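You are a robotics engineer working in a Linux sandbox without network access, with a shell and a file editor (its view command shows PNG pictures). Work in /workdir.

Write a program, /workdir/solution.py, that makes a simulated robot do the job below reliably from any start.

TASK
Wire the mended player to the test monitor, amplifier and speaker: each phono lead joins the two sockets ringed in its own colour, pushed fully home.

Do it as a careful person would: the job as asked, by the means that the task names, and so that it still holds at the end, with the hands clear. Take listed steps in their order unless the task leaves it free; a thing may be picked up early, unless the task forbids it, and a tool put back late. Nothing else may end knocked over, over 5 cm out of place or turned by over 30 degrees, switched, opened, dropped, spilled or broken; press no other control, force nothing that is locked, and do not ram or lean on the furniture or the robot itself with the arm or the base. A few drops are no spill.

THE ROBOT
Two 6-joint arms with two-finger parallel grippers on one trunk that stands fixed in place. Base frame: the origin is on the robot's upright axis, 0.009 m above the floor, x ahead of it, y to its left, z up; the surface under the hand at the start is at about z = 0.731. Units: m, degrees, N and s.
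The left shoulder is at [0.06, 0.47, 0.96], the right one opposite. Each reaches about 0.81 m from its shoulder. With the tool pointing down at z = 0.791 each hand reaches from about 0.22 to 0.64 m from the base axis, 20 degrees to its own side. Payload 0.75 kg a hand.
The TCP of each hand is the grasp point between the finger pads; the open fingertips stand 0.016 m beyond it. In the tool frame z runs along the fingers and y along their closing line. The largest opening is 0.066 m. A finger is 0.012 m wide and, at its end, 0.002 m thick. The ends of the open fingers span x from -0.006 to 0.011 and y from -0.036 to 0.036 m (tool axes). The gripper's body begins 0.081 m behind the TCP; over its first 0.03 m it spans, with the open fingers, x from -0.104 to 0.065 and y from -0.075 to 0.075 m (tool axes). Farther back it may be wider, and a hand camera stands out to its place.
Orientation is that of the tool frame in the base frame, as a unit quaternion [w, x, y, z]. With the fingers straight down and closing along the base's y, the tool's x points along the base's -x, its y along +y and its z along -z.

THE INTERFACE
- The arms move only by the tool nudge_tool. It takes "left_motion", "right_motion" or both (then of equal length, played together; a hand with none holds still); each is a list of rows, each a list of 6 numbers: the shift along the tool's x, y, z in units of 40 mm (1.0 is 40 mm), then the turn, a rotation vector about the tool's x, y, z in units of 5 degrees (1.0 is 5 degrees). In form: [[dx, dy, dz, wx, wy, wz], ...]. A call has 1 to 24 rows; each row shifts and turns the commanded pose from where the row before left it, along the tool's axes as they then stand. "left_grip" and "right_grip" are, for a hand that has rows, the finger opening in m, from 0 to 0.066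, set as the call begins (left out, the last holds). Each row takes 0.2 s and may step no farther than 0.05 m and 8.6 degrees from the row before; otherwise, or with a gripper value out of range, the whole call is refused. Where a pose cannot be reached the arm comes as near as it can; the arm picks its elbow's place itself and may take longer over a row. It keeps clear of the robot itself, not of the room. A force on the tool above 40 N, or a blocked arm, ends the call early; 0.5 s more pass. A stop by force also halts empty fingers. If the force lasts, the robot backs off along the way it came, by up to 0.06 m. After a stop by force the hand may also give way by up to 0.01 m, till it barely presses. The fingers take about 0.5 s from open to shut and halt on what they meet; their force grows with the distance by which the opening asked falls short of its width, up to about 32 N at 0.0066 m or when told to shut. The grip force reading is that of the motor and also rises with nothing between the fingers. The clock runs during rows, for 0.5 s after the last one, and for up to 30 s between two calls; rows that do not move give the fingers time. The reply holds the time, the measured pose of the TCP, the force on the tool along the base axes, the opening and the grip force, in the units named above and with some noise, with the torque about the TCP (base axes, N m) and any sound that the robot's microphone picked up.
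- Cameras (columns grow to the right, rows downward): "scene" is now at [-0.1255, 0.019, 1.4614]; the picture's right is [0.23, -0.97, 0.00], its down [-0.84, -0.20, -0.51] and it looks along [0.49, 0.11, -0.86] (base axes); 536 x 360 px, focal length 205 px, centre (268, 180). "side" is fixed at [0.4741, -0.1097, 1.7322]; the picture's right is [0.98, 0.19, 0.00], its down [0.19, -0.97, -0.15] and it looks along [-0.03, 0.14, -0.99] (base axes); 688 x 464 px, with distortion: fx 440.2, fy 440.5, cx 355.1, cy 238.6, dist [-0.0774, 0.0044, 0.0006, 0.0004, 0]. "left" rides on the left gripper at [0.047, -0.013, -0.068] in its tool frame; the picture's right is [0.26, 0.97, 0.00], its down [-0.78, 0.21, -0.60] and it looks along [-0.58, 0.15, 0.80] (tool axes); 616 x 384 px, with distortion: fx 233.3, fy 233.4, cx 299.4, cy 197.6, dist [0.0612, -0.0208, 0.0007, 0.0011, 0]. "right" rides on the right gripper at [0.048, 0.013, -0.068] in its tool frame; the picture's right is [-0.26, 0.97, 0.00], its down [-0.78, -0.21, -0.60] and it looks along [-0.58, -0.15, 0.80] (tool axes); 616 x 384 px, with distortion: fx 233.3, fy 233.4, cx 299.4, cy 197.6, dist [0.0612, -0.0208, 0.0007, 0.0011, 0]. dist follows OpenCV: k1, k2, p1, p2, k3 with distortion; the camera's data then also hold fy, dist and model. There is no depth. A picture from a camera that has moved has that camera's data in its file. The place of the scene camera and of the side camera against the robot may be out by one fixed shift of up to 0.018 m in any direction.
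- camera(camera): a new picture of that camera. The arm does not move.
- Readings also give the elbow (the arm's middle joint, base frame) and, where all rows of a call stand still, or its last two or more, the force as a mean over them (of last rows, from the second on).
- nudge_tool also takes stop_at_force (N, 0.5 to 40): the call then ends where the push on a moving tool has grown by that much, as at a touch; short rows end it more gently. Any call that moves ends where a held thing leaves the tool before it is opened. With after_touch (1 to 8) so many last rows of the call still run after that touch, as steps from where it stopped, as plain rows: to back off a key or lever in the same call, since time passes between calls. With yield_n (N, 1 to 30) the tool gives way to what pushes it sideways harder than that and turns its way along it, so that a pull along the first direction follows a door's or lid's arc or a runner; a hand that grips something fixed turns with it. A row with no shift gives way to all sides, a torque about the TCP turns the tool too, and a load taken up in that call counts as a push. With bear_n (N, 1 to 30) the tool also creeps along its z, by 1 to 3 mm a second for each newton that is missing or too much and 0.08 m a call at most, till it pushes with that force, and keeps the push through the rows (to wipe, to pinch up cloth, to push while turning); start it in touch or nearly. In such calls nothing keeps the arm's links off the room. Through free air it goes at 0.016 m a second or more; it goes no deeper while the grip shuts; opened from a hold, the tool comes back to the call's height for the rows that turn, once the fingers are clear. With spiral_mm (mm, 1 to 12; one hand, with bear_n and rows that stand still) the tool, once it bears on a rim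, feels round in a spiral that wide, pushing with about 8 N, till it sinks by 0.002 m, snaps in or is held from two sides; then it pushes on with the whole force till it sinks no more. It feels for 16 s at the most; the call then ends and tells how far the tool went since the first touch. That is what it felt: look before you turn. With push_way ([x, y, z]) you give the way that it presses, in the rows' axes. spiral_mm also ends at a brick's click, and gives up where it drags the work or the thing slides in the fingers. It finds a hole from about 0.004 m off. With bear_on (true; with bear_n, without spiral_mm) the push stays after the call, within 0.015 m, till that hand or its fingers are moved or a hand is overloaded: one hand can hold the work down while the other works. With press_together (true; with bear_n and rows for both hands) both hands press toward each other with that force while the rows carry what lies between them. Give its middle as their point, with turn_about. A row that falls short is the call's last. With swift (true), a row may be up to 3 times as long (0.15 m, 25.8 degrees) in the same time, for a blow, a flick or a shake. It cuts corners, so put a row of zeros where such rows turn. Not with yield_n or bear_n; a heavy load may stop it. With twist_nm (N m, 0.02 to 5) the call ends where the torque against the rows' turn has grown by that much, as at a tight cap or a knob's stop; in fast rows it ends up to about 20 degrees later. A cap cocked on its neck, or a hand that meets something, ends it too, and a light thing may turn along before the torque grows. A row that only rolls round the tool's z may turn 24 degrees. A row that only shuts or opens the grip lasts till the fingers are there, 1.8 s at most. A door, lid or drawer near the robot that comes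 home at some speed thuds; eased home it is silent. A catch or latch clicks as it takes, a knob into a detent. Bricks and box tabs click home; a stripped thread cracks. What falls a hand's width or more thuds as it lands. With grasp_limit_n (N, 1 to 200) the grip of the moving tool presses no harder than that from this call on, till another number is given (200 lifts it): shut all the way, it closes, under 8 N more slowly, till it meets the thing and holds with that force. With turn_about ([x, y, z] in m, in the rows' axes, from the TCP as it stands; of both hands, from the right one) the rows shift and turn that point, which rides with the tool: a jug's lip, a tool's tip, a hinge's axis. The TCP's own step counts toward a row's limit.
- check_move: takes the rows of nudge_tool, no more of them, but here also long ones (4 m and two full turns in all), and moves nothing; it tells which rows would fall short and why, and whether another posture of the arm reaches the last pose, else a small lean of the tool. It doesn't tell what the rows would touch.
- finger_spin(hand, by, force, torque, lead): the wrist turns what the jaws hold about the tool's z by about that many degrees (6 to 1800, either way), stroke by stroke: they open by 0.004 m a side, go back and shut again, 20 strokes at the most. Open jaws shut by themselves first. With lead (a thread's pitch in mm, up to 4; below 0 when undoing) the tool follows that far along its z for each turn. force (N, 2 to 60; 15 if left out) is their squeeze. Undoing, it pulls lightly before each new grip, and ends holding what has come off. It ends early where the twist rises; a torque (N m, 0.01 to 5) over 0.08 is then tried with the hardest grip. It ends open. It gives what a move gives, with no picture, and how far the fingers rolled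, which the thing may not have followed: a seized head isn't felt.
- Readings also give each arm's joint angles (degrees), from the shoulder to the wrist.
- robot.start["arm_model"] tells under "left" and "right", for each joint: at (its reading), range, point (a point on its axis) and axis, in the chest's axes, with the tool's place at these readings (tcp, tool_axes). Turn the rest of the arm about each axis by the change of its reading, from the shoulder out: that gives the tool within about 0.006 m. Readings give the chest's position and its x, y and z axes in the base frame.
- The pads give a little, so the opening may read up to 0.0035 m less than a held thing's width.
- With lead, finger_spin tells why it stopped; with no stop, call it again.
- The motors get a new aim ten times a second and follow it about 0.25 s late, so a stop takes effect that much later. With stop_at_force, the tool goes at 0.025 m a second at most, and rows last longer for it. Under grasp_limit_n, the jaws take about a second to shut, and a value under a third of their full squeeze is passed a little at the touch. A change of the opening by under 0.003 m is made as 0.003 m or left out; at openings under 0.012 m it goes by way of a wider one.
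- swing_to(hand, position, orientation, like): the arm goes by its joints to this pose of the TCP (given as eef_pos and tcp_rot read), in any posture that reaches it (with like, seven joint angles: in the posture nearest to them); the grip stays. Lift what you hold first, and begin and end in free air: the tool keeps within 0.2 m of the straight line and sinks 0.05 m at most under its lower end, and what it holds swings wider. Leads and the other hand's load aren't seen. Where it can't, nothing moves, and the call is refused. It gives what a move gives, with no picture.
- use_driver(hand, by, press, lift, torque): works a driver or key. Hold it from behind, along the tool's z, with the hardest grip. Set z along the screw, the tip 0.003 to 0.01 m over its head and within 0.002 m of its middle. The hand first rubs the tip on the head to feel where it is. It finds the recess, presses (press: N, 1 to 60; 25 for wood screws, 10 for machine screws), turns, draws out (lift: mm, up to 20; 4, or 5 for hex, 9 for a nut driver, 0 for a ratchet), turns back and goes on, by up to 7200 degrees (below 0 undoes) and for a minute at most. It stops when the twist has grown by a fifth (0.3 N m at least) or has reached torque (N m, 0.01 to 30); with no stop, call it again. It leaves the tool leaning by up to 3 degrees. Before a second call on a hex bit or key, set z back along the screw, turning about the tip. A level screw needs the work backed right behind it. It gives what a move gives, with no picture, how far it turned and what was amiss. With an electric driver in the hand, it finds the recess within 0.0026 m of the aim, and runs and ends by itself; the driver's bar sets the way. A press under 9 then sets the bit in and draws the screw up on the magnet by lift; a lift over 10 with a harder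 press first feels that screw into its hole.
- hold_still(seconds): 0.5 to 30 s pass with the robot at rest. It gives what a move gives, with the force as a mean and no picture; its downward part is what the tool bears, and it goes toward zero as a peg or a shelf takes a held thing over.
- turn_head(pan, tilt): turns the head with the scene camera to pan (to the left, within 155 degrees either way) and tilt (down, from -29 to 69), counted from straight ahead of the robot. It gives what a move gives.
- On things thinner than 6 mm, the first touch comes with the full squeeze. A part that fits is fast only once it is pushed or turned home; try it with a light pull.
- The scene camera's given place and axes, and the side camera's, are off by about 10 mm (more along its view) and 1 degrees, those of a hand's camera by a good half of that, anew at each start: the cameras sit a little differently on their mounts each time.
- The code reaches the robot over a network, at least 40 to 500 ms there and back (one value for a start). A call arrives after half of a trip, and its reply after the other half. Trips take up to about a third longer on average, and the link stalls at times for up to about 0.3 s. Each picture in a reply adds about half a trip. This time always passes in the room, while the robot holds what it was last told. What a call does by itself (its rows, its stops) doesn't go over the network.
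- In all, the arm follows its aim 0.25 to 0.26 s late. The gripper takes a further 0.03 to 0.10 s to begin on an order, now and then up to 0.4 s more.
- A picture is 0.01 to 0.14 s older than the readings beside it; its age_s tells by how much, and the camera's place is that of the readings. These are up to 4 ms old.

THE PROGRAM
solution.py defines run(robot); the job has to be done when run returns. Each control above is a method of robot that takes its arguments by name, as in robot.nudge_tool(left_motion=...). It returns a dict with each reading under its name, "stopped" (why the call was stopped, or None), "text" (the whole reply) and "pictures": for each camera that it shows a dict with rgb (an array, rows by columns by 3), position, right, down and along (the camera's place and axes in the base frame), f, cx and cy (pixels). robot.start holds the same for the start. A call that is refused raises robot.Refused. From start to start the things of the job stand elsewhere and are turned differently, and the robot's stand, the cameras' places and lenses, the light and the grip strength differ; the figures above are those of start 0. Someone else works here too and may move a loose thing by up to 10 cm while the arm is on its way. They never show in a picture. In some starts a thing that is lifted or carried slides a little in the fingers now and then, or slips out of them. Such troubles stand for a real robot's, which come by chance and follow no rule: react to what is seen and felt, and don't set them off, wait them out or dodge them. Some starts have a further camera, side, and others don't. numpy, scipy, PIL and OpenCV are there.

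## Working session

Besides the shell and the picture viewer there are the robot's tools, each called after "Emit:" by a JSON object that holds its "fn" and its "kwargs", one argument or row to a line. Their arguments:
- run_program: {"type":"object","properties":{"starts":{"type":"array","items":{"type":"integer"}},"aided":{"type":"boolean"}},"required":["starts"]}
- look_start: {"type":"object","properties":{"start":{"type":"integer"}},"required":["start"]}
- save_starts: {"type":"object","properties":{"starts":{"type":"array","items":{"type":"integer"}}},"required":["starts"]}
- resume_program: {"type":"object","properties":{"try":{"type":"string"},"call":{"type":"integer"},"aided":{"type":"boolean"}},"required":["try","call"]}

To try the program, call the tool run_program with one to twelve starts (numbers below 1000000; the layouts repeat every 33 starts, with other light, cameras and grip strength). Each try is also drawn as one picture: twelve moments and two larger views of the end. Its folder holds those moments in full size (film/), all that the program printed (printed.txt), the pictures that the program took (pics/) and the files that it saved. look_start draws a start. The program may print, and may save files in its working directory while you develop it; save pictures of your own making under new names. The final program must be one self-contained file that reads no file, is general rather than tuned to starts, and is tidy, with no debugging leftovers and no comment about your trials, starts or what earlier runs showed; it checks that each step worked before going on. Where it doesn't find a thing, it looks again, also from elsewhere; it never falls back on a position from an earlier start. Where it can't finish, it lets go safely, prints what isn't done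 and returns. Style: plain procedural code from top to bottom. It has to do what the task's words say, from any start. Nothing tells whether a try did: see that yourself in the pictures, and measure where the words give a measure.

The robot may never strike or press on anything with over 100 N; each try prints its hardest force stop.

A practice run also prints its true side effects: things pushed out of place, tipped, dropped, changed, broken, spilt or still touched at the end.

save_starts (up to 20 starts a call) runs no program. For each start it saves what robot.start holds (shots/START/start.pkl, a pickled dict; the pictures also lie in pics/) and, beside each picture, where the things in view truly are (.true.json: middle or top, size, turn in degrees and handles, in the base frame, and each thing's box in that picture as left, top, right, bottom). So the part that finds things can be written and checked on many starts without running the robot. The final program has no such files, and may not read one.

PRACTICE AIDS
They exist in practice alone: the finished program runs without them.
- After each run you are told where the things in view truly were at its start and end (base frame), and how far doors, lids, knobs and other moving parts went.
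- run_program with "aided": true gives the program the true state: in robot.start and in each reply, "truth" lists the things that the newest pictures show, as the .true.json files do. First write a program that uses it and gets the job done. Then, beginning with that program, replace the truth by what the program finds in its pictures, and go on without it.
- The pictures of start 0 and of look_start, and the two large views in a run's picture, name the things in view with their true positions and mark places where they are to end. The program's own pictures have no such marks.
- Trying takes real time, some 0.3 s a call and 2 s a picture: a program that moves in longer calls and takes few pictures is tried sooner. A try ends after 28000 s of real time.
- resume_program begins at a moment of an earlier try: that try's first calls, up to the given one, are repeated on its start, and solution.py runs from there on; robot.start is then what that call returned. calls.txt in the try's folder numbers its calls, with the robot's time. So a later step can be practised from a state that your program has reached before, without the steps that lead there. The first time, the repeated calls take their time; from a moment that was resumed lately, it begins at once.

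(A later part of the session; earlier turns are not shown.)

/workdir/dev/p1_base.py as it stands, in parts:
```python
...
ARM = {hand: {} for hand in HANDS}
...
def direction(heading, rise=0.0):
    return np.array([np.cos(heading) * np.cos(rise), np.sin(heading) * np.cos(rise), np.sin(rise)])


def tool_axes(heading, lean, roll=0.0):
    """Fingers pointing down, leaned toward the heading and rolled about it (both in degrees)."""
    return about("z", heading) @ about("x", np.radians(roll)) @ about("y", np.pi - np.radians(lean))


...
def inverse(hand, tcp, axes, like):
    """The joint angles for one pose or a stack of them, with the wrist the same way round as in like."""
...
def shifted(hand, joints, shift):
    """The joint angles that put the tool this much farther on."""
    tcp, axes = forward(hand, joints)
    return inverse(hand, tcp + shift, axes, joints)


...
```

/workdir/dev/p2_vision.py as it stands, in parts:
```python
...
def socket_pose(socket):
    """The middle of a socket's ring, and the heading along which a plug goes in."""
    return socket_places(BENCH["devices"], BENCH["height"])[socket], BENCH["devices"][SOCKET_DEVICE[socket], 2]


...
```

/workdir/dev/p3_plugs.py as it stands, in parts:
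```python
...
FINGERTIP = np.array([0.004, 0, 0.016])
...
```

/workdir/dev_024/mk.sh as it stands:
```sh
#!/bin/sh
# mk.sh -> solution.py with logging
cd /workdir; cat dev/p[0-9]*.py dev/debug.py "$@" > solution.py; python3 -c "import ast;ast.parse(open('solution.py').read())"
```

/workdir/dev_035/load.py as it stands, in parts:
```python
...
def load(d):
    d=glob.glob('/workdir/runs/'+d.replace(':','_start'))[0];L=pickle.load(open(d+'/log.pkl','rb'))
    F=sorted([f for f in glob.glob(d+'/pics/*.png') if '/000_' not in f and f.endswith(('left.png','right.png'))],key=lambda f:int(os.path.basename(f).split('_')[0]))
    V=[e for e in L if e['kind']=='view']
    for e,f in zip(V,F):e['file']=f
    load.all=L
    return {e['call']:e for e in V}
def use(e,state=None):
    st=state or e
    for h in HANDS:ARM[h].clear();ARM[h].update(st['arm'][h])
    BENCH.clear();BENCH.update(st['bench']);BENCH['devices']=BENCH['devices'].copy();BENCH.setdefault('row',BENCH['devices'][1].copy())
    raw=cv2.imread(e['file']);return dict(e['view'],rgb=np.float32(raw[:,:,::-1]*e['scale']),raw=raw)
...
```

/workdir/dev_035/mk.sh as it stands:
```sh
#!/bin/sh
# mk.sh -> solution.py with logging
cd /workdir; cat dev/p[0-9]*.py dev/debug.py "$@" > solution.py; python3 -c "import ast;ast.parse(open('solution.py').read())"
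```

Emit:
{"fn": "run_program", "kwargs": {
  "starts": [105,138,3009,322,21,18,6609],
  "aided": true
}}

```text
start 105: the program ran to its end; ended at 143 s after 61 calls; force stops 0; side effects: none; picture: runs/047_start105/film.png
truly, at the start (base frame, m): yellow phono lead middle [0.188, 0.137, 0.735]; yellow phono plug middle [0.278, 0.03, 0.738], turned 48.0 degrees; yellow phono plug middle [0.307, 0.064, 0.738], turned 45.0 degrees; white phono lead middle [0.456, 0.102, 0.735]; white phono plug middle [0.464, -0.038, 0.738], turned -165.0 degrees; white phono plug middle [0.507, -0.028, 0.738], turned -167.0 degrees; red phono lead middle [0.64, -0.234, 0.735]; red phono plug middle [0.543, -0.134, 0.738], turned 33.0 degrees; red phono plug middle [0.578, -0.109, 0.738], turned -141.0 degrees; blue phono lead middle [0.432, -0.229, 0.735]; blue phono plug middle [0.331, -0.133, 0.738], turned -142.0 degrees; blue phono plug middle [0.366, -0.106, 0.738], turned -142.0 degrees; test monitor middle [0.393, 0.343, 0.829], turned -46.0 degrees; mended player middle [0.568, 0.173, 0.767], turned -50.0 degrees; test amplifier middle [0.733, -0.021, 0.776], turned -50.0 degrees
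truly, at the end (base frame, m): yellow phono lead middle [0.188, 0.137, 0.735]; yellow phono plug middle [0.278, 0.03, 0.738], turned 48.0 degrees; yellow phono plug middle [0.307, 0.064, 0.738], turned 45.0 degrees; white phono lead middle [0.456, 0.102, 0.735]; white phono plug middle [0.464, -0.038, 0.738], turned -165.0 degrees; white phono plug middle [0.507, -0.028, 0.738], turned -167.0 degrees; red phono lead middle [0.64, -0.234, 0.735]; red phono plug middle [0.543, -0.134, 0.738], turned 33.0 degrees; red phono plug middle [0.578, -0.109, 0.738], turned -141.0 degrees; blue phono lead middle [0.432, -0.229, 0.735]; blue phono plug middle [0.331, -0.133, 0.738], turned -142.0 degrees; blue phono plug middle [0.366, -0.106, 0.738], turned -142.0 degrees; test monitor middle [0.393, 0.343, 0.829], turned -46.0 degrees; blue cloth middle [0.118, 0.603, 0.753], its own corners [[0.248, 0.65, 0.733], [0.165, 0.678, 0.733], [0.029, 0.609, 0.733], [0.07, 0.457, 0.754]], 28% lying open; mended player middle [0.568, 0.173, 0.767], turned -50.0 degrees

start 138: the program ran to its end; ended at 189 s after 77 calls; force stops 0; side effects: none; picture: runs/047_start138/film.png
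truly, at the start (base frame, m): yellow phono lead middle [0.188, 0.137, 0.735]; yellow phono plug middle [0.278, 0.03, 0.738], turned 48.0 degrees; yellow phono plug middle [0.307, 0.063, 0.738], turned 45.0 degrees; white phono lead middle [0.456, 0.101, 0.735]; white phono plug middle [0.464, -0.038, 0.738], turned -166.0 degrees; white phono plug middle [0.507, -0.028, 0.738], turned -167.0 degrees; red phono lead middle [0.64, -0.234, 0.735]; red phono plug middle [0.543, -0.135, 0.738], turned 33.0 degrees; red phono plug middle [0.578, -0.109, 0.738], turned -141.0 degrees; blue phono lead middle [0.432, -0.229, 0.735]; blue phono plug middle [0.331, -0.133, 0.738], turned -142.0 degrees; blue phono plug middle [0.366, -0.106, 0.738], turned -142.0 degrees; test monitor middle [0.394, 0.343, 0.829], turned -46.0 degrees; mended player middle [0.568, 0.173, 0.767], turned -50.0 degrees
truly, at the end (base frame, m): yellow phono lead middle [0.188, 0.137, 0.735]; yellow phono plug middle [0.278, 0.03, 0.738], turned 48.0 degrees; yellow phono plug middle [0.307, 0.063, 0.738], turned 45.0 degrees; white phono lead middle [0.456, 0.101, 0.735]; white phono plug middle [0.464, -0.038, 0.738], turned -166.0 degrees; white phono plug middle [0.507, -0.028, 0.738], turned -167.0 degrees; red phono lead middle [0.64, -0.234, 0.735]; red phono plug middle [0.543, -0.135, 0.738], turned 33.0 degrees; red phono plug middle [0.578, -0.109, 0.738], turned -141.0 degrees; blue phono lead middle [0.432, -0.229, 0.735]; blue phono plug middle [0.331, -0.133, 0.738], turned -142.0 degrees; blue phono plug middle [0.366, -0.106, 0.738], turned -142.0 degrees; test monitor middle [0.394, 0.343, 0.829], turned -46.0 degrees; blue cloth middle [0.118, 0.603, 0.752], its own corners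 [[0.248, 0.65, 0.733], [0.165, 0.678, 0.733], [0.029, 0.609, 0.733], [0.07, 0.455, 0.751]], 28% lying open; mended player middle [0.568, 0.173, 0.767], turned -50.0 degrees

start 3009: the program ran to its end; ended at 155 s after 60 calls; force stops 0; side effects: none; picture: runs/047_start3009/film.png
truly, at the start (base frame, m): yellow phono lead middle [0.188, 0.137, 0.734]; yellow phono plug middle [0.278, 0.03, 0.738], turned 48.0 degrees; yellow phono plug middle [0.307, 0.063, 0.738], turned 45.0 degrees; white phono lead middle [0.456, 0.101, 0.734]; white phono plug middle [0.464, -0.038, 0.738], turned -166.0 degrees; white phono plug middle [0.507, -0.028, 0.738], turned -167.0 degrees; red phono lead middle [0.64, -0.234, 0.734]; red phono plug middle [0.543, -0.135, 0.738], turned 33.0 degrees; red phono plug middle [0.578, -0.109, 0.738], turned -141.0 degrees; blue phono lead middle [0.432, -0.229, 0.734]; blue phono plug middle [0.331, -0.133, 0.738], turned -142.0 degrees; blue phono plug middle [0.366, -0.106, 0.738], turned -142.0 degrees; test monitor middle [0.394, 0.343, 0.828], turned -46.0 degrees; mended player middle [0.568, 0.173, 0.766], turned -50.0 degrees; test amplifier middle [0.733, -0.022, 0.775], turned -50.0 degrees
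truly, at the end (base frame, m): yellow phono lead middle [0.188, 0.137, 0.734]; yellow phono plug middle [0.278, 0.03, 0.738], turned 48.0 degrees; yellow phono plug middle [0.307, 0.063, 0.738], turned 45.0 degrees; white phono lead middle [0.456, 0.101, 0.734]; white phono plug middle [0.464, -0.038, 0.738], turned -166.0 degrees; white phono plug middle [0.507, -0.028, 0.738], turned -167.0 degrees; red phono lead middle [0.64, -0.234, 0.734]; red phono plug middle [0.543, -0.135, 0.738], turned 33.0 degrees; red phono plug middle [0.578, -0.109, 0.738], turned -141.0 degrees; blue phono lead middle [0.432, -0.229, 0.734]; blue phono plug middle [0.331, -0.133, 0.738], turned -142.0 degrees; blue phono plug middle [0.366, -0.106, 0.738], turned -142.0 degrees; test monitor middle [0.394, 0.343, 0.828], turned -46.0 degrees; blue cloth middle [0.118, 0.603, 0.751], its own corners [[0.248, 0.65, 0.732], [0.165, 0.678, 0.732], [0.029, 0.609, 0.732], [0.072, 0.454, 0.75]], 28% lying open; mended player middle [0.568, 0.173, 0.766], turned -50.0 degrees

start 322: the program ran to its end; ended at 194 s after 80 calls; force stops 0; side effects: none; picture: runs/047_start322/film.png
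truly, at the start (base frame, m): yellow phono lead middle [0.429, 0.065, 0.749]; yellow phono plug middle [0.38, -0.066, 0.753], turned -13.0 degrees; yellow phono plug middle [0.423, -0.074, 0.753], turned -8.0 degrees; white phono lead middle [0.464, -0.022, 0.749]; white phono plug middle [0.428, -0.156, 0.753], turned -5.0 degrees; white phono plug middle [0.471, -0.162, 0.753], turned -6.0 degrees; red phono lead middle [0.546, -0.553, 0.749]; red phono plug middle [0.522, -0.416, 0.753], turned -1.0 degrees; red phono plug middle [0.566, -0.416, 0.753], turned -175.0 degrees; blue phono lead middle [0.364, -0.428, 0.749]; blue phono plug middle [0.304, -0.302, 0.753], turned -163.0 degrees; blue phono plug middle [0.346, -0.289, 0.753], turned -163.0 degrees; test monitor middle [0.628, 0.092, 0.843], turned -85.0 degrees; mended player middle [0.674, -0.143, 0.781], turned -86.0 degrees
truly, at the end (base frame, m): yellow phono lead middle [0.429, 0.065, 0.749]; yellow phono plug middle [0.38, -0.066, 0.753], turned -13.0 degrees; yellow phono plug middle [0.423, -0.074, 0.753], turned -8.0 degrees; white phono lead middle [0.464, -0.022, 0.749]; white phono plug middle [0.428, -0.156, 0.753], turned -5.0 degrees; white phono plug middle [0.471, -0.162, 0.753], turned -6.0 degrees; red phono lead middle [0.546, -0.553, 0.749]; red phono plug middle [0.522, -0.416, 0.753], turned -1.0 degrees; red phono plug middle [0.566, -0.416, 0.753], turned -175.0 degrees; blue phono lead middle [0.364, -0.428, 0.749]; blue phono plug middle [0.304, -0.302, 0.753], turned -163.0 degrees; blue phono plug middle [0.346, -0.289, 0.753], turned -163.0 degrees; blue cloth middle [0.571, 0.471, 0.768], its own corners [[0.703, 0.431, 0.747], [0.654, 0.503, 0.747], [0.503,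 0.53, 0.747], [0.445, 0.383, 0.769]], 28% lying open; test amplifier middle [0.69, -0.397, 0.79], turned -86.0 degrees

start 21: the program ran to its end; ended at 210 s after 82 calls; force stops 0; side effects: none; picture: runs/047_start21/film.png
truly, at the start (base frame, m): yellow phono lead middle [0.213, 0.086, 0.749]; yellow phono plug middle [0.254, -0.047, 0.752], turned 25.0 degrees; yellow phono plug middle [0.293, -0.028, 0.752], turned 22.0 degrees; white phono lead middle [0.386, 0.167, 0.749]; white phono plug middle [0.364, 0.039, 0.752], turned 164.0 degrees; white phono plug middle [0.406, 0.026, 0.752], turned -19.0 degrees; red phono lead middle [0.414, -0.234, 0.749]; red phono plug middle [0.337, -0.118, 0.752], turned 24.0 degrees; red phono plug middle [0.377, -0.1, 0.752], turned -152.0 degrees; blue phono lead middle [0.223, -0.31, 0.749]; blue phono plug middle [0.254, -0.174, 0.752], turned 159.0 degrees; blue phono plug middle [0.294, -0.19, 0.752], turned 159.0 degrees; test amplifier middle [0.525, -0.221, 0.79], turned -94.0 degrees; test speaker middle [0.487, -0.43, 0.847], turned -107.0 degrees; test monitor middle [0.532, 0.267, 0.842], turned -92.0 degrees; mended player middle [0.541, 0.034, 0.78], turned -94.0 degrees
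truly, at the end (base frame, m): yellow phono lead middle [0.213, 0.086, 0.749]; yellow phono plug middle [0.254, -0.047, 0.752], turned 25.0 degrees; yellow phono plug middle [0.293, -0.028, 0.752], turned 22.0 degrees; white phono lead middle [0.386, 0.167, 0.749]; white phono plug middle [0.364, 0.039, 0.752], turned 164.0 degrees; white phono plug middle [0.406, 0.026, 0.752], turned -19.0 degrees; red phono lead middle [0.414, -0.234, 0.749]; red phono plug middle [0.337, -0.118, 0.752], turned 24.0 degrees; red phono plug middle [0.377, -0.1, 0.752], turned -152.0 degrees; blue phono lead middle [0.223, -0.31, 0.749]; blue phono plug middle [0.254, -0.174, 0.752], turned 159.0 degrees; blue phono plug middle [0.294, -0.19, 0.752], turned 159.0 degrees; test speaker middle [0.487, -0.43, 0.847], turned -107.0 degrees; test monitor middle [0.532, 0.267, 0.842], turned -92.0 degrees; test amplifier middle [0.525, -0.221, 0.79], turned -94.0 degrees; blue cloth middle [0.516, 0.656, 0.767], its own corners [[0.642, 0.599, 0.747], [0.602, 0.677, 0.747], [0.456, 0.723, 0.747], [0.38, 0.584, 0.768]], 28% lying open

start 18: the program ran to its end; ended at 165 s after 60 calls; force stops 0; side effects: none; picture: runs/047_start18/film.png
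truly, at the start (base frame, m): yellow phono lead middle [0.397, 0.182, 0.75]; yellow phono plug middle [0.332, 0.06, 0.752], turned -20.0 degrees; yellow phono plug middle [0.371, 0.045, 0.752], turned -2.0 degrees; white phono lead middle [0.429, 0.106, 0.748]; white phono plug middle [0.456, -0.031, 0.752], turned -159.0 degrees; white phono plug middle [0.497, -0.016, 0.752], turned -159.0 degrees; red phono lead middle [0.49, -0.269, 0.748]; red phono plug middle [0.463, -0.133, 0.752], turned 0.0 degrees; red phono plug middle [0.507, -0.131, 0.752], turned -174.0 degrees; blue phono lead middle [0.28, -0.237, 0.748]; blue phono plug middle [0.303, -0.1, 0.752], turned 162.0 degrees; blue phono plug middle [0.345, -0.114, 0.752], turned 162.0 degrees; test amplifier middle [0.668, -0.154, 0.789], turned -84.0 degrees; mended player middle [0.641, 0.1, 0.78], turned -84.0 degrees; test monitor middle [0.612, 0.328, 0.842], turned -84.0 degrees; test speaker middle [0.686, -0.343, 0.847], turned -84.0 degrees
truly, at the end (base frame, m): yellow phono lead middle [0.397, 0.182, 0.75]; yellow phono plug middle [0.332, 0.06, 0.752], turned -20.0 degrees; yellow phono plug middle [0.371, 0.045, 0.752], turned -2.0 degrees; white phono lead middle [0.429, 0.106, 0.748]; white phono plug middle [0.456, -0.031, 0.752], turned -159.0 degrees; white phono plug middle [0.497, -0.016, 0.752], turned -159.0 degrees; red phono lead middle [0.49, -0.269, 0.748]; red phono plug middle [0.463, -0.133, 0.752], turned 0.0 degrees; red phono plug middle [0.507, -0.131, 0.752], turned -174.0 degrees; blue phono lead middle [0.28, -0.237, 0.748]; blue phono plug middle [0.303, -0.1, 0.752], turned 162.0 degrees; blue phono plug middle [0.345, -0.114, 0.752], turned 162.0 degrees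; test monitor middle [0.612, 0.328, 0.842], turned -84.0 degrees; test speaker middle [0.686, -0.343, 0.847], turned -84.0 degrees

start 6609: the program ran to its end; ended at 139 s after 60 calls; force stops 0; side effects: none; picture: runs/047_start6609/film.png
truly, at the start (base frame, m): yellow phono lead middle [0.38, 0.127, 0.754]; yellow phono plug middle [0.464, 0.021, 0.755], turned 43.0 degrees; yellow phono plug middle [0.496, 0.05, 0.755], turned 43.0 degrees; white phono lead middle [0.375, 0.232, 0.752]; white phono plug middle [0.398, 0.094, 0.755], turned -159.0 degrees; white phono plug middle [0.439, 0.108, 0.755], turned 19.0 degrees; red phono lead middle [0.516, -0.234, 0.752]; red phono plug middle [0.467, -0.104, 0.755], turned 9.0 degrees; red phono plug middle [0.51, -0.095, 0.755], turned -165.0 degrees; blue phono lead middle [0.377, -0.166, 0.752]; blue phono plug middle [0.294, -0.054, 0.755], turned -152.0 degrees; blue phono plug middle [0.333, -0.033, 0.755], turned -152.0 degrees; test amplifier middle [0.66, -0.119, 0.793], turned -84.0 degrees; test monitor middle [0.587, 0.378, 0.846], turned -79.0 degrees; test speaker middle [0.67, -0.311, 0.851], turned -83.0 degrees
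truly, at the end (base frame, m): yellow phono lead middle [0.38, 0.127, 0.754]; yellow phono plug middle [0.464, 0.021, 0.755], turned 43.0 degrees; yellow phono plug middle [0.496, 0.05, 0.755], turned 43.0 degrees; white phono lead middle [0.375, 0.232, 0.752]; white phono plug middle [0.398, 0.094, 0.755], turned -159.0 degrees; white phono plug middle [0.439, 0.108, 0.755], turned 19.0 degrees; red phono lead middle [0.516, -0.234, 0.752]; red phono plug middle [0.467, -0.104, 0.755], turned 9.0 degrees; red phono plug middle [0.51, -0.095, 0.755], turned -165.0 degrees; blue phono lead middle [0.377, -0.166, 0.752]; blue phono plug middle [0.294, -0.054, 0.755], turned -152.0 degrees; blue phono plug middle [0.333, -0.033, 0.755], turned -152.0 degrees; test monitor middle [0.587, 0.378, 0.846], turned -79.0 degrees; test speaker middle [0.67, -0.311, 0.851], turned -83.0 degrees
```

```bash
cd /workdir; for s in 105 138 3009 322 21 18 6609; do echo "== $s"; grep -E "sockets|scan|!!|route|Trace|Error" runs/047_start$s/printed.txt | sed 2d | sed 's/  */ /g; s/, /,/g' | cut -c1-190; done
```

```text
== 105
[12] sockets [2 1 4 3 3 1 0 0] guess [500.6 99.4 40. ] devices [[333,282,44],[501,114,40],[666,-81,40],[793,-229,40]] 733.346
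[49] sockets [ 6 8 13 13 9 7 2 5] guess [501.3 114. 40.4] devices [[334,283,46],[504,116,41],[670,-78,41],[794,-223,40]] 732.098
[59] scan 8 of 8 r(550,-136,126) r(586,-110,126 c0.2) b(373,-108,128) w(512,-24,-78 u0.18) w(469,-34,-77 u0.25) y(309,66,-40 c1.0) y(280,32,-39 c0.9) b(338,-135,128)
== 138
[12] sockets [1 1 4 2 3 0 0 0] guess [511. 97.5 35. ] devices [[329,281,42],[499,113,41],[664,-82,41],[791,-230,41]] 728.316
[48] sockets [ 4 7 12 11 8 4 3 2] guess [498.8 112.5 40.5] devices [[336,283,45],[506,116,41],[672,-78,41],[795,-223,38]] 731.848
[75] scan 8 of 8 b(340,-135,128) b(375,-108,128) r(552,-135,127) r(588,-109,126 c0.5) w(470,-34,-77 u0.25) w(513,-24,-77 u0.18) y(311,66,-40) y(281,34,-39 c1.0)
== 3009
[12] sockets [2 1 4 2 3 0 0 0] guess [504.4 103.7 35. ] devices [[332,282,43],[500,113,40],[664,-83,40],[790,-232,40]] 730.263
[48] sockets [ 5 7 12 10 8 3 3 3] guess [500.2 112.7 40.1] devices [[335,281,45],[505,114,41],[671,-79,41],[794,-224,38]] 731.116
[58] scan 8 of 8 r(551,-137,126) r(587,-111,126 c0.1) b(373,-110,128) y(310,64,-40) w(469,-36,-78 u0.25) w(513,-25,-78 u0.18) y(280,31,-40 c0.6) b(338,-137,130)
== 322
[12] sockets [4 5 2 4 3 0 0 0] guess [ 603.8 -122.9 15. ] devices [[545,86,3],[586,-148,3],[601,-403,3],[612,-597,3]] 745.728
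[52] sockets [14 11 8 10 9 5 4 2] guess [ 585.6 -148.1 3.4] devices [[543,87,5],[585,-147,4],[602,-402,4],[617,-594,3]] 751.282
[77] scan 8 of 8 w(473,-158,-95) b(349,-293,107) y(382,-62,-102) w(430,-152,-95) y(425,-70,-97 c1.0) r(569,-418,91 c1.0) b(307,-305,108) r(525,-419,91 c1.0)
== 21
[12] sockets [3 4 4 4 4 3 3 2] guess [455.2 54.9 -5. ] devices [[446,270,-2],[451,39,-4],[435,-216,-4],[402,-405,-18]] 744.255
[53] sockets [ 9 14 13 13 12 9 11 7] guess [451.3 39. -3.7] devices [[444,270,-1],[450,38,-4],[434,-216,-4],[400,-404,-18]] 747.074
[80] scan 8 of 8 r(337,-122,115 u0.22) r(377,-103,115 u0.14) w(365,41,-107) w(407,28,-107) b(291,-193,68) b(251,-177,69) y(291,-27,-64) y(251,-46,-64)
== 18
[12] sockets [3 3 6 5 3 3 4 1] guess [571.8 78. 5. ] devices [[527,320,7],[551,91,6],[578,-162,6],[598,-351,5]] 745.647
[49] sockets [ 9 10 14 15 12 8 11 5] guess [551.4 91.4 6.1] devices [[525,321,8],[552,92,6],[581,-161,7],[603,-350,6]] 746.41
[58] scan 8 of 8 r(466,-135,91) y(374,48,-110) b(305,-103,72) r(510,-133,93) y(334,63,-109) w(457,-29,-70) b(346,-117,73) w(498,-13,-70)
== 6609
[12] sockets [3 3 5 4 5 1 3 1] guess [556. 101.5 5. ] devices [[506,360,12],[547,124,6],[572,-130,6],[583,-324,6]] 750.775
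[49] sockets [ 8 9 14 11 15 8 10 4] guess [547.2 124. 5.6] devices [[503,362,13],[546,126,6],[572,-128,6],[584,-322,7]] 752.026
[58] scan 8 of 8 r(469,-107,101) r(513,-98,101 c0.3) w(439,112,-71 c0.6) w(398,98,-71 c1.0) y(463,24,-47) b(335,-35,118) b(296,-55,119) y(495,54,-45 c1.0)
```

```bash
cd /workdir
sh dev/mk.sh; cat dev/sum.sh dev/brief.sh
```

```text
#!/bin/sh
# sum.sh RUN : one line of final seats per start + odd events
for d in /workdir/runs/$1_start*; do s=${d##*start}
echo "== $s $(grep -c ===== $d/printed.txt) jobs, oor $(grep -c 'out of reach' $d/printed.txt), homes $(grep RESULT $d/printed.txt | grep -o home | wc -l): $(python3 - $d <<'P'
import sys,re
S={}
for l in open(sys.argv[1]+'/printed.txt'):
    m=re.match(r'\[\d+\]  socket (\d) .*TRUE \[ *([-0-9.]+)',l)
    if m:S[m[1]]=m[2]
print(' '.join(S[k] for k in sorted(S)))
P
)"
sh /workdir/dev/brief.sh $1:$s 110 | grep -vE "=====|home$|RESULT|cpu|out of reach|device"
done
#!/bin/sh
# brief.sh RUN:START
grep -E "=====|FAILED|pushed|RESULT|Trace|Error|route|off posture|neck|badly|!! [^N]|out of reach|cpu|thud|snag|device|resync|held back" /workdir/runs/$(echo $1 | sed 's/:/_start/')/printed.txt | sed -E 's/ q\[[^]]*\]//g; s/ +/ /g; s/\.0([],])/\1/g' | tr -d "'" | cut -c1-${2:-130}
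```

Emit:
{"fn": "run_program", "kwargs": {
  "starts": [105,138,3009,3042,322,6625,305,411],
  "aided": true
}}

```text
start 105: the program ran to its end; ended at 1752 s after 1013 calls; force stops 2, the hardest at 40 N; side effects: screen cloth is still touched; picture: runs/048_start105/film.png
truly, at the start (base frame, m): yellow phono lead middle [0.188, 0.137, 0.735]; yellow phono plug middle [0.278, 0.03, 0.738], turned 48.0 degrees; yellow phono plug middle [0.307, 0.064, 0.738], turned 45.0 degrees; white phono lead middle [0.456, 0.102, 0.735]; white phono plug middle [0.464, -0.038, 0.738], turned -165.0 degrees; white phono plug middle [0.507, -0.028, 0.738], turned -167.0 degrees; red phono lead middle [0.64, -0.234, 0.735]; red phono plug middle [0.543, -0.134, 0.738], turned 33.0 degrees; red phono plug middle [0.578, -0.109, 0.738], turned -141.0 degrees; blue phono lead middle [0.432, -0.229, 0.735]; blue phono plug middle [0.331, -0.133, 0.738], turned -142.0 degrees; blue phono plug middle [0.366, -0.106, 0.738], turned -142.0 degrees; test monitor middle [0.393, 0.343, 0.829], turned -46.0 degrees; mended player middle [0.568, 0.173, 0.767], turned -50.0 degrees; test amplifier middle [0.733, -0.021, 0.776], turned -50.0 degrees
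truly, at the end (base frame, m): yellow phono lead middle [0.31, 0.124, 0.749]; yellow phono plug middle [0.345, 0.247, 0.768], turned 119.0 degrees; yellow phono plug middle [0.441, 0.163, 0.768], turned -38.0 degrees; white phono lead middle [0.47, 0.036, 0.758]; white phono plug middle [0.609, -0.035, 0.768], turned -49.0 degrees; white phono plug middle [0.499, 0.095, 0.768], turned -50.0 degrees; red phono lead middle [0.508, -0.097, 0.748]; red phono plug middle [0.648, -0.08, 0.768], turned 134.0 degrees; red phono plug middle [0.538, 0.048, 0.768], turned 137.0 degrees; blue phono lead middle [0.639, -0.267, 0.747]; blue phono plug middle [0.77, -0.226, 0.768], turned 131.0 degrees; blue phono plug middle [0.7, -0.142, 0.768], turned 152.0 degrees; test monitor middle [0.393, 0.343, 0.829], turned -46.0 degrees; blue cloth middle [0.117, 0.602, 0.75], its own corners [[0.248, 0.651, 0.733], [0.165, 0.678, 0.733], [0.024, 0.608, 0.733], [0.063, 0.456, 0.749]], 28% lying open; mended player middle [0.57, 0.174, 0.767], turned -50.0 degrees

start 138: the program ran to its end; ended at 1952 s after 1018 calls; force stops 0; side effects: none; picture: runs/048_start138/film.png
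truly, at the start (base frame, m): yellow phono lead middle [0.188, 0.137, 0.735]; yellow phono plug middle [0.278, 0.03, 0.738], turned 48.0 degrees; yellow phono plug middle [0.307, 0.063, 0.738], turned 45.0 degrees; white phono lead middle [0.456, 0.101, 0.735]; white phono plug middle [0.464, -0.038, 0.738], turned -166.0 degrees; white phono plug middle [0.507, -0.028, 0.738], turned -167.0 degrees; red phono lead middle [0.64, -0.234, 0.735]; red phono plug middle [0.543, -0.135, 0.738], turned 33.0 degrees; red phono plug middle [0.578, -0.109, 0.738], turned -141.0 degrees; blue phono lead middle [0.432, -0.229, 0.735]; blue phono plug middle [0.331, -0.133, 0.738], turned -142.0 degrees; blue phono plug middle [0.366, -0.106, 0.738], turned -142.0 degrees; test monitor middle [0.394, 0.343, 0.829], turned -46.0 degrees; mended player middle [0.568, 0.173, 0.767], turned -50.0 degrees
truly, at the end (base frame, m): yellow phono lead middle [0.292, 0.177, 0.749]; yellow phono plug middle [0.345, 0.247, 0.768], turned 134.0 degrees; yellow phono plug middle [0.439, 0.165, 0.768], turned 122.0 degrees; white phono lead middle [0.457, -0.019, 0.754]; white phono plug middle [0.609, -0.035, 0.769], turned 136.0 degrees; white phono plug middle [0.498, 0.095, 0.768], turned -48.0 degrees; red phono lead middle [0.496, -0.102, 0.746]; red phono plug middle [0.537, 0.05, 0.768], turned 138.0 degrees; red phono plug middle [0.647, -0.08, 0.768], turned 135.0 degrees; blue phono lead middle [0.513, -0.229, 0.741]; blue phono plug middle [0.33, -0.135, 0.738], turned -131.0 degrees; test monitor middle [0.394, 0.343, 0.829], turned -46.0 degrees; blue cloth middle [0.118, 0.603, 0.752], its own corners [[0.248, 0.65, 0.733], [0.165, 0.678, 0.733], [0.029, 0.609, 0.733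], [0.07, 0.455, 0.751]], 28% lying open; mended player middle [0.569, 0.175, 0.767], turned -50.0 degrees

start 3009: the program ran to its end; ended at 2593 s after 1266 calls; force stops 1, the hardest at 40 N; side effects: none; picture: runs/048_start3009/film.png
truly, at the start (base frame, m): yellow phono lead middle [0.188, 0.137, 0.734]; yellow phono plug middle [0.278, 0.03, 0.738], turned 48.0 degrees; yellow phono plug middle [0.307, 0.063, 0.738], turned 45.0 degrees; white phono lead middle [0.456, 0.101, 0.734]; white phono plug middle [0.464, -0.038, 0.738], turned -166.0 degrees; white phono plug middle [0.507, -0.028, 0.738], turned -167.0 degrees; red phono lead middle [0.64, -0.234, 0.734]; red phono plug middle [0.543, -0.135, 0.738], turned 33.0 degrees; red phono plug middle [0.578, -0.109, 0.738], turned -141.0 degrees; blue phono lead middle [0.432, -0.229, 0.734]; blue phono plug middle [0.331, -0.133, 0.738], turned -142.0 degrees; blue phono plug middle [0.366, -0.106, 0.738], turned -142.0 degrees; test monitor middle [0.394, 0.343, 0.828], turned -46.0 degrees; mended player middle [0.568, 0.173, 0.766], turned -50.0 degrees; test amplifier middle [0.733, -0.022, 0.775], turned -50.0 degrees
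truly, at the end (base frame, m): yellow phono lead middle [0.293, 0.167, 0.747]; yellow phono plug middle [0.345, 0.247, 0.767], turned 130.0 degrees; yellow phono plug middle [0.44, 0.164, 0.767], turned -43.0 degrees; white phono lead middle [0.469, -0.037, 0.748]; white phono plug middle [0.609, -0.035, 0.767], turned 130.0 degrees; white phono plug middle [0.498, 0.094, 0.767], turned 130.0 degrees; red phono lead middle [0.487, -0.091, 0.749]; red phono plug middle [0.538, 0.049, 0.767], turned 134.0 degrees; red phono plug middle [0.648, -0.081, 0.768], turned -41.0 degrees; blue phono lead middle [0.513, -0.228, 0.741]; blue phono plug middle [0.33, -0.135, 0.738], turned -132.0 degrees; blue phono plug middle [0.7, -0.142, 0.767], turned -138.0 degrees; test monitor middle [0.394, 0.343, 0.828], turned -46.0 degrees; blue cloth middle [0.117, 0.603, 0.751], its own corners [[0.248, 0.651, 0.732], [0.165, 0.678, 0.732], [0.029, 0.609, 0.732], [0.072, 0.454, 0.75]], 28% lying open; mended player middle [0.569, 0.174, 0.766], turned -50.0 degrees

start 3042: the program ran to its end; ended at 1988 s after 1034 calls; force stops 0; side effects: screen cloth is still touched; picture: runs/048_start3042/film.png
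truly, at the start (base frame, m): yellow phono lead middle [0.188, 0.137, 0.734]; yellow phono plug middle [0.278, 0.03, 0.738], turned 48.0 degrees; yellow phono plug middle [0.307, 0.063, 0.738], turned 45.0 degrees; white phono lead middle [0.456, 0.101, 0.734]; white phono plug middle [0.464, -0.038, 0.738], turned -166.0 degrees; white phono plug middle [0.507, -0.028, 0.738], turned -167.0 degrees; red phono lead middle [0.64, -0.234, 0.734]; red phono plug middle [0.543, -0.135, 0.738], turned 33.0 degrees; red phono plug middle [0.578, -0.109, 0.738], turned -141.0 degrees; blue phono lead middle [0.432, -0.229, 0.734]; blue phono plug middle [0.331, -0.133, 0.738], turned -142.0 degrees; blue phono plug middle [0.366, -0.106, 0.738], turned -142.0 degrees; test monitor middle [0.394, 0.343, 0.828], turned -46.0 degrees; mended player middle [0.568, 0.173, 0.766], turned -50.0 degrees
truly, at the end (base frame, m): yellow phono lead middle [0.294, 0.174, 0.748]; yellow phono plug middle [0.345, 0.247, 0.767], turned 132.0 degrees; yellow phono plug middle [0.441, 0.163, 0.767], turned 125.0 degrees; white phono lead middle [0.459, -0.033, 0.754]; white phono plug middle [0.608, -0.036, 0.768], turned 134.0 degrees; white phono plug middle [0.499, 0.094, 0.767], turned -45.0 degrees; red phono lead middle [0.498, -0.105, 0.745]; red phono plug middle [0.539, 0.048, 0.767], turned 136.0 degrees; red phono plug middle [0.648, -0.082, 0.767], turned 135.0 degrees; blue phono lead middle [0.513, -0.229, 0.741]; blue phono plug middle [0.33, -0.133, 0.738], turned -132.0 degrees; blue phono plug middle [0.7, -0.142, 0.767], turned 133.0 degrees; test monitor middle [0.394, 0.343, 0.828], turned -46.0 degrees; blue cloth middle [0.116, 0.603, 0.75], its own corners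 [[0.248, 0.651, 0.732], [0.165, 0.678, 0.732], [0.024, 0.607, 0.732], [0.063, 0.454, 0.747]], 29% lying open; mended player middle [0.57, 0.174, 0.766], turned -50.0 degrees

start 322: the program ran to its end; ended at 1405 s after 810 calls; force stops 0; side effects: none; picture: runs/048_start322/film.png
truly, at the start (base frame, m): yellow phono lead middle [0.429, 0.065, 0.749]; yellow phono plug middle [0.38, -0.066, 0.753], turned -13.0 degrees; yellow phono plug middle [0.423, -0.074, 0.753], turned -8.0 degrees; white phono lead middle [0.464, -0.022, 0.749]; white phono plug middle [0.428, -0.156, 0.753], turned -5.0 degrees; white phono plug middle [0.471, -0.162, 0.753], turned -6.0 degrees; red phono lead middle [0.546, -0.553, 0.749]; red phono plug middle [0.522, -0.416, 0.753], turned -1.0 degrees; red phono plug middle [0.566, -0.416, 0.753], turned -175.0 degrees; blue phono lead middle [0.364, -0.428, 0.749]; blue phono plug middle [0.304, -0.302, 0.753], turned -163.0 degrees; blue phono plug middle [0.346, -0.289, 0.753], turned -163.0 degrees; test monitor middle [0.628, 0.092, 0.843], turned -85.0 degrees; mended player middle [0.674, -0.143, 0.781], turned -86.0 degrees
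truly, at the end (base frame, m): yellow phono lead middle [0.416, -0.034, 0.762]; yellow phono plug middle [0.566, -0.075, 0.782], turned 87.0 degrees; yellow phono plug middle [0.529, 0.049, 0.782], turned -76.0 degrees; white phono lead middle [0.447, -0.252, 0.761]; white phono plug middle [0.582, -0.333, 0.782], turned 87.0 degrees; white phono plug middle [0.572, -0.165, 0.783], turned 91.0 degrees; red phono lead middle [0.451, -0.315, 0.763]; red phono plug middle [0.576, -0.225, 0.783], turned -89.0 degrees; red phono plug middle [0.585, -0.393, 0.783], turned 80.0 degrees; blue phono lead middle [0.467, -0.546, 0.76]; blue phono plug middle [0.59, -0.473, 0.782], turned 125.0 degrees; blue phono plug middle [0.596, -0.583, 0.783], turned -85.0 degrees; blue cloth middle [0.571, 0.471, 0.768], its own corners [[0.703, 0.431, 0.747], [0.654, 0.503, 0.747], [0.503, 0.53, 0.747], [0.445, 0.383, 0.769]], 28% lying open

start 6625: the program ran to its end; ended at 1547 s after 836 calls; force stops 0; side effects: none; picture: runs/048_start6625/film.png
truly, at the start (base frame, m): yellow phono lead middle [0.429, 0.065, 0.751]; yellow phono plug middle [0.38, -0.066, 0.755], turned -13.0 degrees; yellow phono plug middle [0.423, -0.074, 0.755], turned -8.0 degrees; white phono lead middle [0.464, -0.022, 0.751]; white phono plug middle [0.428, -0.156, 0.755], turned -5.0 degrees; white phono plug middle [0.471, -0.162, 0.755], turned -6.0 degrees; red phono lead middle [0.546, -0.554, 0.751]; red phono plug middle [0.522, -0.417, 0.755], turned -1.0 degrees; red phono plug middle [0.566, -0.416, 0.755], turned -176.0 degrees; blue phono lead middle [0.364, -0.428, 0.751]; blue phono plug middle [0.303, -0.302, 0.755], turned -163.0 degrees; blue phono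 plug middle [0.346, -0.29, 0.755], turned -163.0 degrees; test monitor middle [0.628, 0.092, 0.845], turned -86.0 degrees
truly, at the end (base frame, m): yellow phono lead middle [0.416, -0.032, 0.765]; yellow phono plug middle [0.566, -0.075, 0.785], turned -2.0 degrees; yellow phono plug middle [0.53, 0.049, 0.784], turned -83.0 degrees; white phono lead middle [0.447, -0.249, 0.763]; white phono plug middle [0.582, -0.334, 0.785], turned 89.0 degrees; white phono plug middle [0.572, -0.165, 0.784], turned 90.0 degrees; red phono lead middle [0.451, -0.315, 0.767]; red phono plug middle [0.576, -0.225, 0.785], turned 98.0 degrees; red phono plug middle [0.586, -0.394, 0.786], turned -67.0 degrees; blue phono lead middle [0.468, -0.548, 0.762]; blue phono plug middle [0.591, -0.474, 0.784], turned 101.0 degrees; blue phono plug middle [0.598, -0.583, 0.785], turned -79.0 degrees; blue cloth middle [0.571, 0.471, 0.77], its own corners [[0.703, 0.43, 0.749], [0.654, 0.503, 0.749], [0.503, 0.53, 0.749], [0.445, 0.382, 0.771]], 28% lying open

start 305: the program ran to its end; ended at 2114 s after 990 calls; force stops 0; side effects: none; picture: runs/048_start305/film.png
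truly, at the start (base frame, m): yellow phono lead middle [0.338, 0.154, 0.745]; yellow phono plug middle [0.24, 0.055, 0.749], turned -37.0 degrees; yellow phono plug middle [0.276, 0.029, 0.749], turned -44.0 degrees; white phono lead middle [0.412, 0.157, 0.746]; white phono plug middle [0.347, 0.049, 0.749], turned 161.0 degrees; white phono plug middle [0.388, 0.035, 0.749], turned -20.0 degrees; red phono lead middle [0.286, -0.148, 0.746]; red phono plug middle [0.332, -0.016, 0.749], turned 152.0 degrees; red phono plug middle [0.371, -0.037, 0.749], turned -29.0 degrees; blue phono lead middle [0.273, -0.279, 0.745]; blue phono plug middle [0.238, -0.143, 0.749], turned -133.0 degrees; blue phono plug middle [0.293, -0.142, 0.749], turned 11.0 degrees; test monitor middle [0.535, 0.319, 0.839], turned -87.0 degrees; mended player middle [0.559, 0.082, 0.777], turned -91.0 degrees; test amplifier middle [0.555, -0.173, 0.786], turned -91.0 degrees; test speaker middle [0.549, -0.368, 0.844], turned -93.0 degrees
truly, at the end (base frame, m): yellow phono lead middle [0.381, 0.193, 0.758]; yellow phono plug middle [0.436, 0.278, 0.779], turned -87.0 degrees; yellow phono plug middle [0.457, 0.163, 0.778], turned 68.0 degrees; white phono lead middle [0.377, 0.058, 0.759]; white phono plug middle [0.451, -0.101, 0.778], turned 84.0 degrees; white phono plug middle [0.456, 0.073, 0.778], turned -90.0 degrees; red phono lead middle [0.358, -0.113, 0.76]; red phono plug middle [0.45, -0.162, 0.778], turned -95.0 degrees; red phono plug middle [0.455, 0.013, 0.778], turned -92.0 degrees; blue phono lead middle [0.351, -0.255, 0.757]; blue phono plug middle [0.449, -0.242, 0.778], turned -100.0 degrees; blue phono plug middle [0.446, -0.353, 0.778], turned 87.0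 degrees; test speaker middle [0.549, -0.368, 0.844], turned -93.0 degrees; test monitor middle [0.535, 0.319, 0.839], turned -87.0 degrees; test amplifier middle [0.555, -0.174, 0.786], turned -91.0 degrees; blue cloth middle [0.505, 0.702, 0.763], its own corners [[0.634, 0.651, 0.743], [0.59, 0.727, 0.743], [0.442, 0.766, 0.743], [0.373, 0.623, 0.765]], 28% lying open

start 411: the program ran to its end; ended at 1396 s after 737 calls; force stops 0; side effects: none; picture: runs/048_start411/film.png
truly, at the start (base frame, m): yellow phono lead middle [0.382, 0.044, 0.75]; yellow phono plug middle [0.425, -0.085, 0.753], turned 19.0 degrees; yellow phono plug middle [0.466, -0.07, 0.753], turned -116.0 degrees; white phono lead middle [0.303, 0.11, 0.75]; white phono plug middle [0.357, -0.018, 0.753], turned -147.0 degrees; white phono plug middle [0.394, 0.005, 0.753], turned 26.0 degrees; red phono lead middle [0.468, -0.303, 0.751]; red phono plug middle [0.452, -0.165, 0.753], turned 11.0 degrees; red phono plug middle [0.498, -0.176, 0.754], turned 21.0 degrees; blue phono lead middle [0.392, -0.298, 0.751]; blue phono plug middle [0.308, -0.188, 0.753], turned -151.0 degrees; blue phono plug middle [0.346, -0.166, 0.753], turned -152.0 degrees; test amplifier middle [0.613, -0.243, 0.791], turned -87.0 degrees; mended player middle [0.599, 0.012, 0.782], turned -87.0 degrees; test monitor middle [0.583, 0.241, 0.844], turned -87.0 degrees; test speaker middle [0.622, -0.433, 0.849], turned -87.0 degrees
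truly, at the end (base frame, m): yellow phono lead middle [0.36, 0.119, 0.76]; yellow phono plug middle [0.492, 0.083, 0.783], turned -5.0 degrees; yellow phono plug middle [0.484, 0.201, 0.783], turned 90.0 degrees; white phono lead middle [0.371, -0.095, 0.769]; white phono plug middle [0.506, -0.178, 0.784], turned 102.0 degrees; white phono plug middle [0.497, -0.006, 0.783], turned -87.0 degrees; red phono lead middle [0.382, -0.164, 0.771]; red phono plug middle [0.5, -0.067, 0.783], turned -81.0 degrees; red phono plug middle [0.509, -0.238, 0.783], turned -88.0 degrees; blue phono lead middle [0.457, -0.398, 0.762]; blue phono plug middle [0.513, -0.318, 0.783], turned 100.0 degrees; blue phono plug middle [0.518, -0.429, 0.783], turned -66.0 degrees; test monitor middle [0.583, 0.241, 0.844], turned -87.0 degrees; test speaker middle [0.622, -0.433, 0.849], turned -87.0 degrees; blue cloth middle [0.502, 0.626, 0.768], its own corners [[0.634, 0.585, 0.748], [0.585, 0.658, 0.748], [0.435, 0.686, 0.748], [0.376, 0.539, 0.769]], 28% lying open; test amplifier middle [0.614, -0.243, 0.791], turned -87.0 degrees
```

```bash
cd /workdir
for s in 105 138 3009 3042; do echo "== $s"; sh dev/brief.sh 048:$s 120 | grep -vE "pushed.*home$|RESULT.*home" | grep -E "blue|!!|FAILED|route|held|resync" | awk '{k=$2$3$4$5; if(k==p){n++}else{if(n)print "   (+"n")";n=0;print};p=k}' | head -22; done
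```

```text
== 105
[44] resync
[127] ===== right 43/0/0 c0.0 (blue, [370, -109], 128) -> right 43/None/0 c1.5 6
[185] !! stopped in row 5 (right hand): the force on the tool passed its limit at 40 N (the readings are from after the 
[191] !! None ["right hand out of reach, approached as far as the arm can: row 18 (row 18: the arm cant take that pose f
[203] ===== right 50/0/0 c0.0 (blue, [335, -137], 134) -> right 50/None/-24 c1.5 7
[361] FAILED push
[404] settle held back [ -4.8 -7.1 -13.4] 6.186
[965] !! stopped in row 5 (right hand): the force on the tool passed its limit at 40 N (the readings are from after the 
== 138
[44] resync
[111] !! None ["left hand out of reach, approached as far as the arm can: row 1 (row 1: the arm cant take that pose from
[118] resync
[356] ===== right 43/0/0 c0.0 (blue, [373, -109], 128) -> right 43/None/0 c1.5 6
== 3009
[205] !! stopped in row 6 (left hand): the arm was blocked; the commanded pose is now the measured one [stopped in row 6
   (+1)
[402] ===== right 43/0/0 c0.0 (blue, [374, -110], 128) -> right 43/None/0 c1.5 6
[460] !! None [right hand out of reach, approached as far as the arm can: row 6 (row 6: joint 2 at its end (1 is at the 
[560] !! stopped in row 3 (left hand): the arm was blocked; the commanded pose is now the measured one [stopped in row 3
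[631] FAILED pick
[739] FAILED push
[809] !! None [right hand out of reach, approached as far as the arm can: row 1 (row 1: joint 2 at its end (1 is at the 
[850] resync
[875] FAILED pick
[951] FAILED push
[1167] !! stopped in row 3 (right hand): the force on the tool passed its limit at 40 N (the readings are from after the
== 3042
[248] route left [np.float64(1.55), np.float64(1.46), np.float64(1.21), np.float64(1.22), np.float64(0.93), np.float64(0
[249] !! None ["left hand out of reach, approached as far as the arm can: row 16 (row 16: the arm cant take that pose fr
   (+1)
[329] ===== right 43/0/0 c0.0 (blue, [375, -110], 128) -> right 43/None/-12 c1.5 6
[496] FAILED pick
```

```bash
cd /workdir && cat > tmp/s5.py <<'E'
exec(open('/workdir/dev/load.py').read())
for s in (105,138,3009,3042):
    E=load('048:%d'%s);ids=sorted(E)
    for i in (ids[25],ids[-1]):
        use(E[i]);place,yaw=socket_pose(7);e=ARM['right']['errors']
        a=tool_axes(yaw,50,-24);t=place-0.016*direction(yaw)-a@FINGERTIP;q=inverse('right',t,a,np.zeros(6));m=q-e[:6];r=shifted('right',m,-e[6:9])
        print(s,(place*1000).round(),round(np.degrees(yaw)),'true/motor/read',np.degrees([q[1],m[1],r[1]]).round(1),'elbow',round(np.degrees(q[2])),'d',np.degrees(e[:6]).round(1),'s',(e[6:9]*1000).round())
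    if s==105:print('max read',max((np.degrees(x['arm']['right']['angles'][1]).round(1),x['call']) for x in load.all),[(x['call'],np.degrees([x['arm']['right']['angles'][1],x['arm']['right']['joints'][1]]).round(1).tolist()) for x in load.all if 250<x['call']<275 and x['kind']=='view'])
E
python3 tmp/s5.py | sed 's/np.float64//g'; sed -n '/^def push_home/,/^def look_at_socket/p' dev/p6_handling.py | cut -c1-170; awk -F'[][]' '($2>=178&&$2<=190)||($2>=961&&$2<=968)' runs/048_start105/printed.txt | sed 's/  */ /g' | cut -c1-150; awk -F'[][]' '($2>=1163&&$2<=1171)' runs/048_start3009/printed.txt | sed 's/  */ /g' | cut -c1-150
```

```text
105 [ 785. -216.  770.] 40 true/motor/read [69.4 69.6 70.8] elbow 42 d [ 0.3 -0.2  0.2 -0.4 -2.4 -0.4] s [-3. -1.  0.]
105 [ 786. -215.  770.] 40 true/motor/read [70.  70.2 71.4] elbow 41 d [ 0.3 -0.2  0.2 -0.4 -2.4 -0.4] s [-3. -1.  0.]
max read ((70.9), 190) [(266, [56.1, 55.4]), (269, [40.0, 39.3]), (271, [30.6, 29.9])]
138 [ 788. -216.  768.] 39 true/motor/read [70.6 70.7 71. ] elbow 40 d [ 0.3 -0.1  0.  -0.4 -2.3 -0.4] s [-1. -0.  0.]
138 [ 788. -216.  768.] 39 true/motor/read [70.6 70.7 71. ] elbow 40 d [ 0.3 -0.1  0.  -0.4 -2.3 -0.4] s [-1. -0.  0.]
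3009 [ 787. -217.  767.] 37 true/motor/read [70.4 70.3 70.6] elbow 41 d [ 0.3  0.1  0.2 -0.4 -2.6 -0.3] s [ 0. -1.  3.]
3009 [ 789. -216.  767.] 40 true/motor/read [71.1 71.  71.4] elbow 39 d [ 0.3  0.1  0.2 -0.4 -2.6 -0.3] s [ 0. -1.  3.]
3042 [ 789. -216.  768.] 39 true/motor/read [71.  71.1 71.1] elbow 39 d [ 0.4 -0.1  0.2 -0.4 -2.5 -0.5] s [ 1. -2.  1.]
3042 [ 789. -216.  768.] 39 true/motor/read [71.  71.1 71.1] elbow 39 d [ 0.4 -0.1  0.2 -0.4 -2.5 -0.5] s [ 1. -2.  1.]
def push_home(robot, hand, home, way):
    """Push straight toward this place of the TCP, then ease off. Gives the outcome:
    "home" if the plug snapped in, "missed" if the pin didn't enter, "tipped" if the hand lurched, or else "stuck".

    The soft arm would sag under a plain push, so travel that fails to happen is turned into
    the joint deflections that give a force along the way alone."""
    arm, stride = ARM[hand], 0.002
    slopes = jacobian(hand, true_joints(hand))[:3]
    per_newton = way @ slopes / STIFFNESS
    give = way @ slopes @ per_newton
    snaps, load, asked, steps_left, outcome = arm["snaps"], 0.0, 0.0, 12, "stuck"
    depth = (tool_pose(hand)[0] - home) @ way
    for step in range(90):
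        off = tool_pose(hand)[0] - home
        gained, depth = off @ way - depth, off @ way
        ahead, *sways = (joint_step(hand, true_joints(hand), line, np.zeros(3)) for line in plug_frame(way))
        short = max(asked - gained, -load * give) if step > 1 else 0
        load += short / give
        firm = load > 27 or length(arm["force"]) > 33
        steps_left -= 4 * (arm["snaps"] > snaps) + firm
        if depth < -0.0075 and (load > 13 or abs(off[2]) > 0.0045):
            outcome = "missed"
        elif gained > 0.008 or abs(off[2]) > 0.0045:
            outcome = "tipped"
        KEEP('push', hand=hand, depth=depth + 0.011, aside=off - depth * way, way=way, est=load, snapped=arm["snaps"] > snaps)
        if outcome != "stuck" or steps_left <= 0 or depth > 0.025:
            break
        asked = 0 if firm else stride
        steer = 0.4 * (plug_frame(way)[1:] @ off * [load < 4, 1]) @ sways
        aim = arm["aim"] + (asked - short) * ahead + short / give * per_newton - steer
        if step == 0:
            arm["preload"] = STICTION * np.clip(2 * ahead, -1, 1)
        if load > 4:
            sway = sways[step % 2] * (0.0007 + 0.00004 * load)
            done = drive(robot, hand, aim + np.outer([1, 1, -1, -1, 0], sway), pause=1)
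        else:
            done = drive(robot, hand, [aim], pause=1, lead=0)
        if not done:
            break
    DEBUG(" pushed", step, depth * 1000, load, arm["force"], "home" if arm["snaps"] > snaps else outcome)
    ease_off(robot, hand)
    return "home" if arm["snaps"] > snaps else outcome


def look_at_socket(view, socket, swivel=0.1):
[183] !! None ['heard: snap']
[185] !! stopped in row 5 (right hand): the force on the tool passed its limit at 40 N (the readings are from after the stop); the commanded pose is n
[186] pushed 21 4.737 20.475 [-1.3 -0.2 1.8] home
[190] socket 6 [-2.4 -4.5 0.1] -0.091 31 proud -2.569 0.656 TRUE [-0.7 0.2 0.5] tilt 88
[965] !! stopped in row 5 (right hand): the force on the tool passed its limit at 40 N (the readings are from after the stop); the commanded pose is n
[966] pushed 23 10.562 26.086 [-5.8 -4.4 4.1] stuck
[1165] !! None ['heard: snap']
[1167] !! stopped in row 3 (right hand): the force on the tool passed its limit at 40 N (the readings are from after the stop); the commanded pose is 
[1168] pushed 19 1.236 24.725 [0.5 0.1 1.4] home
```

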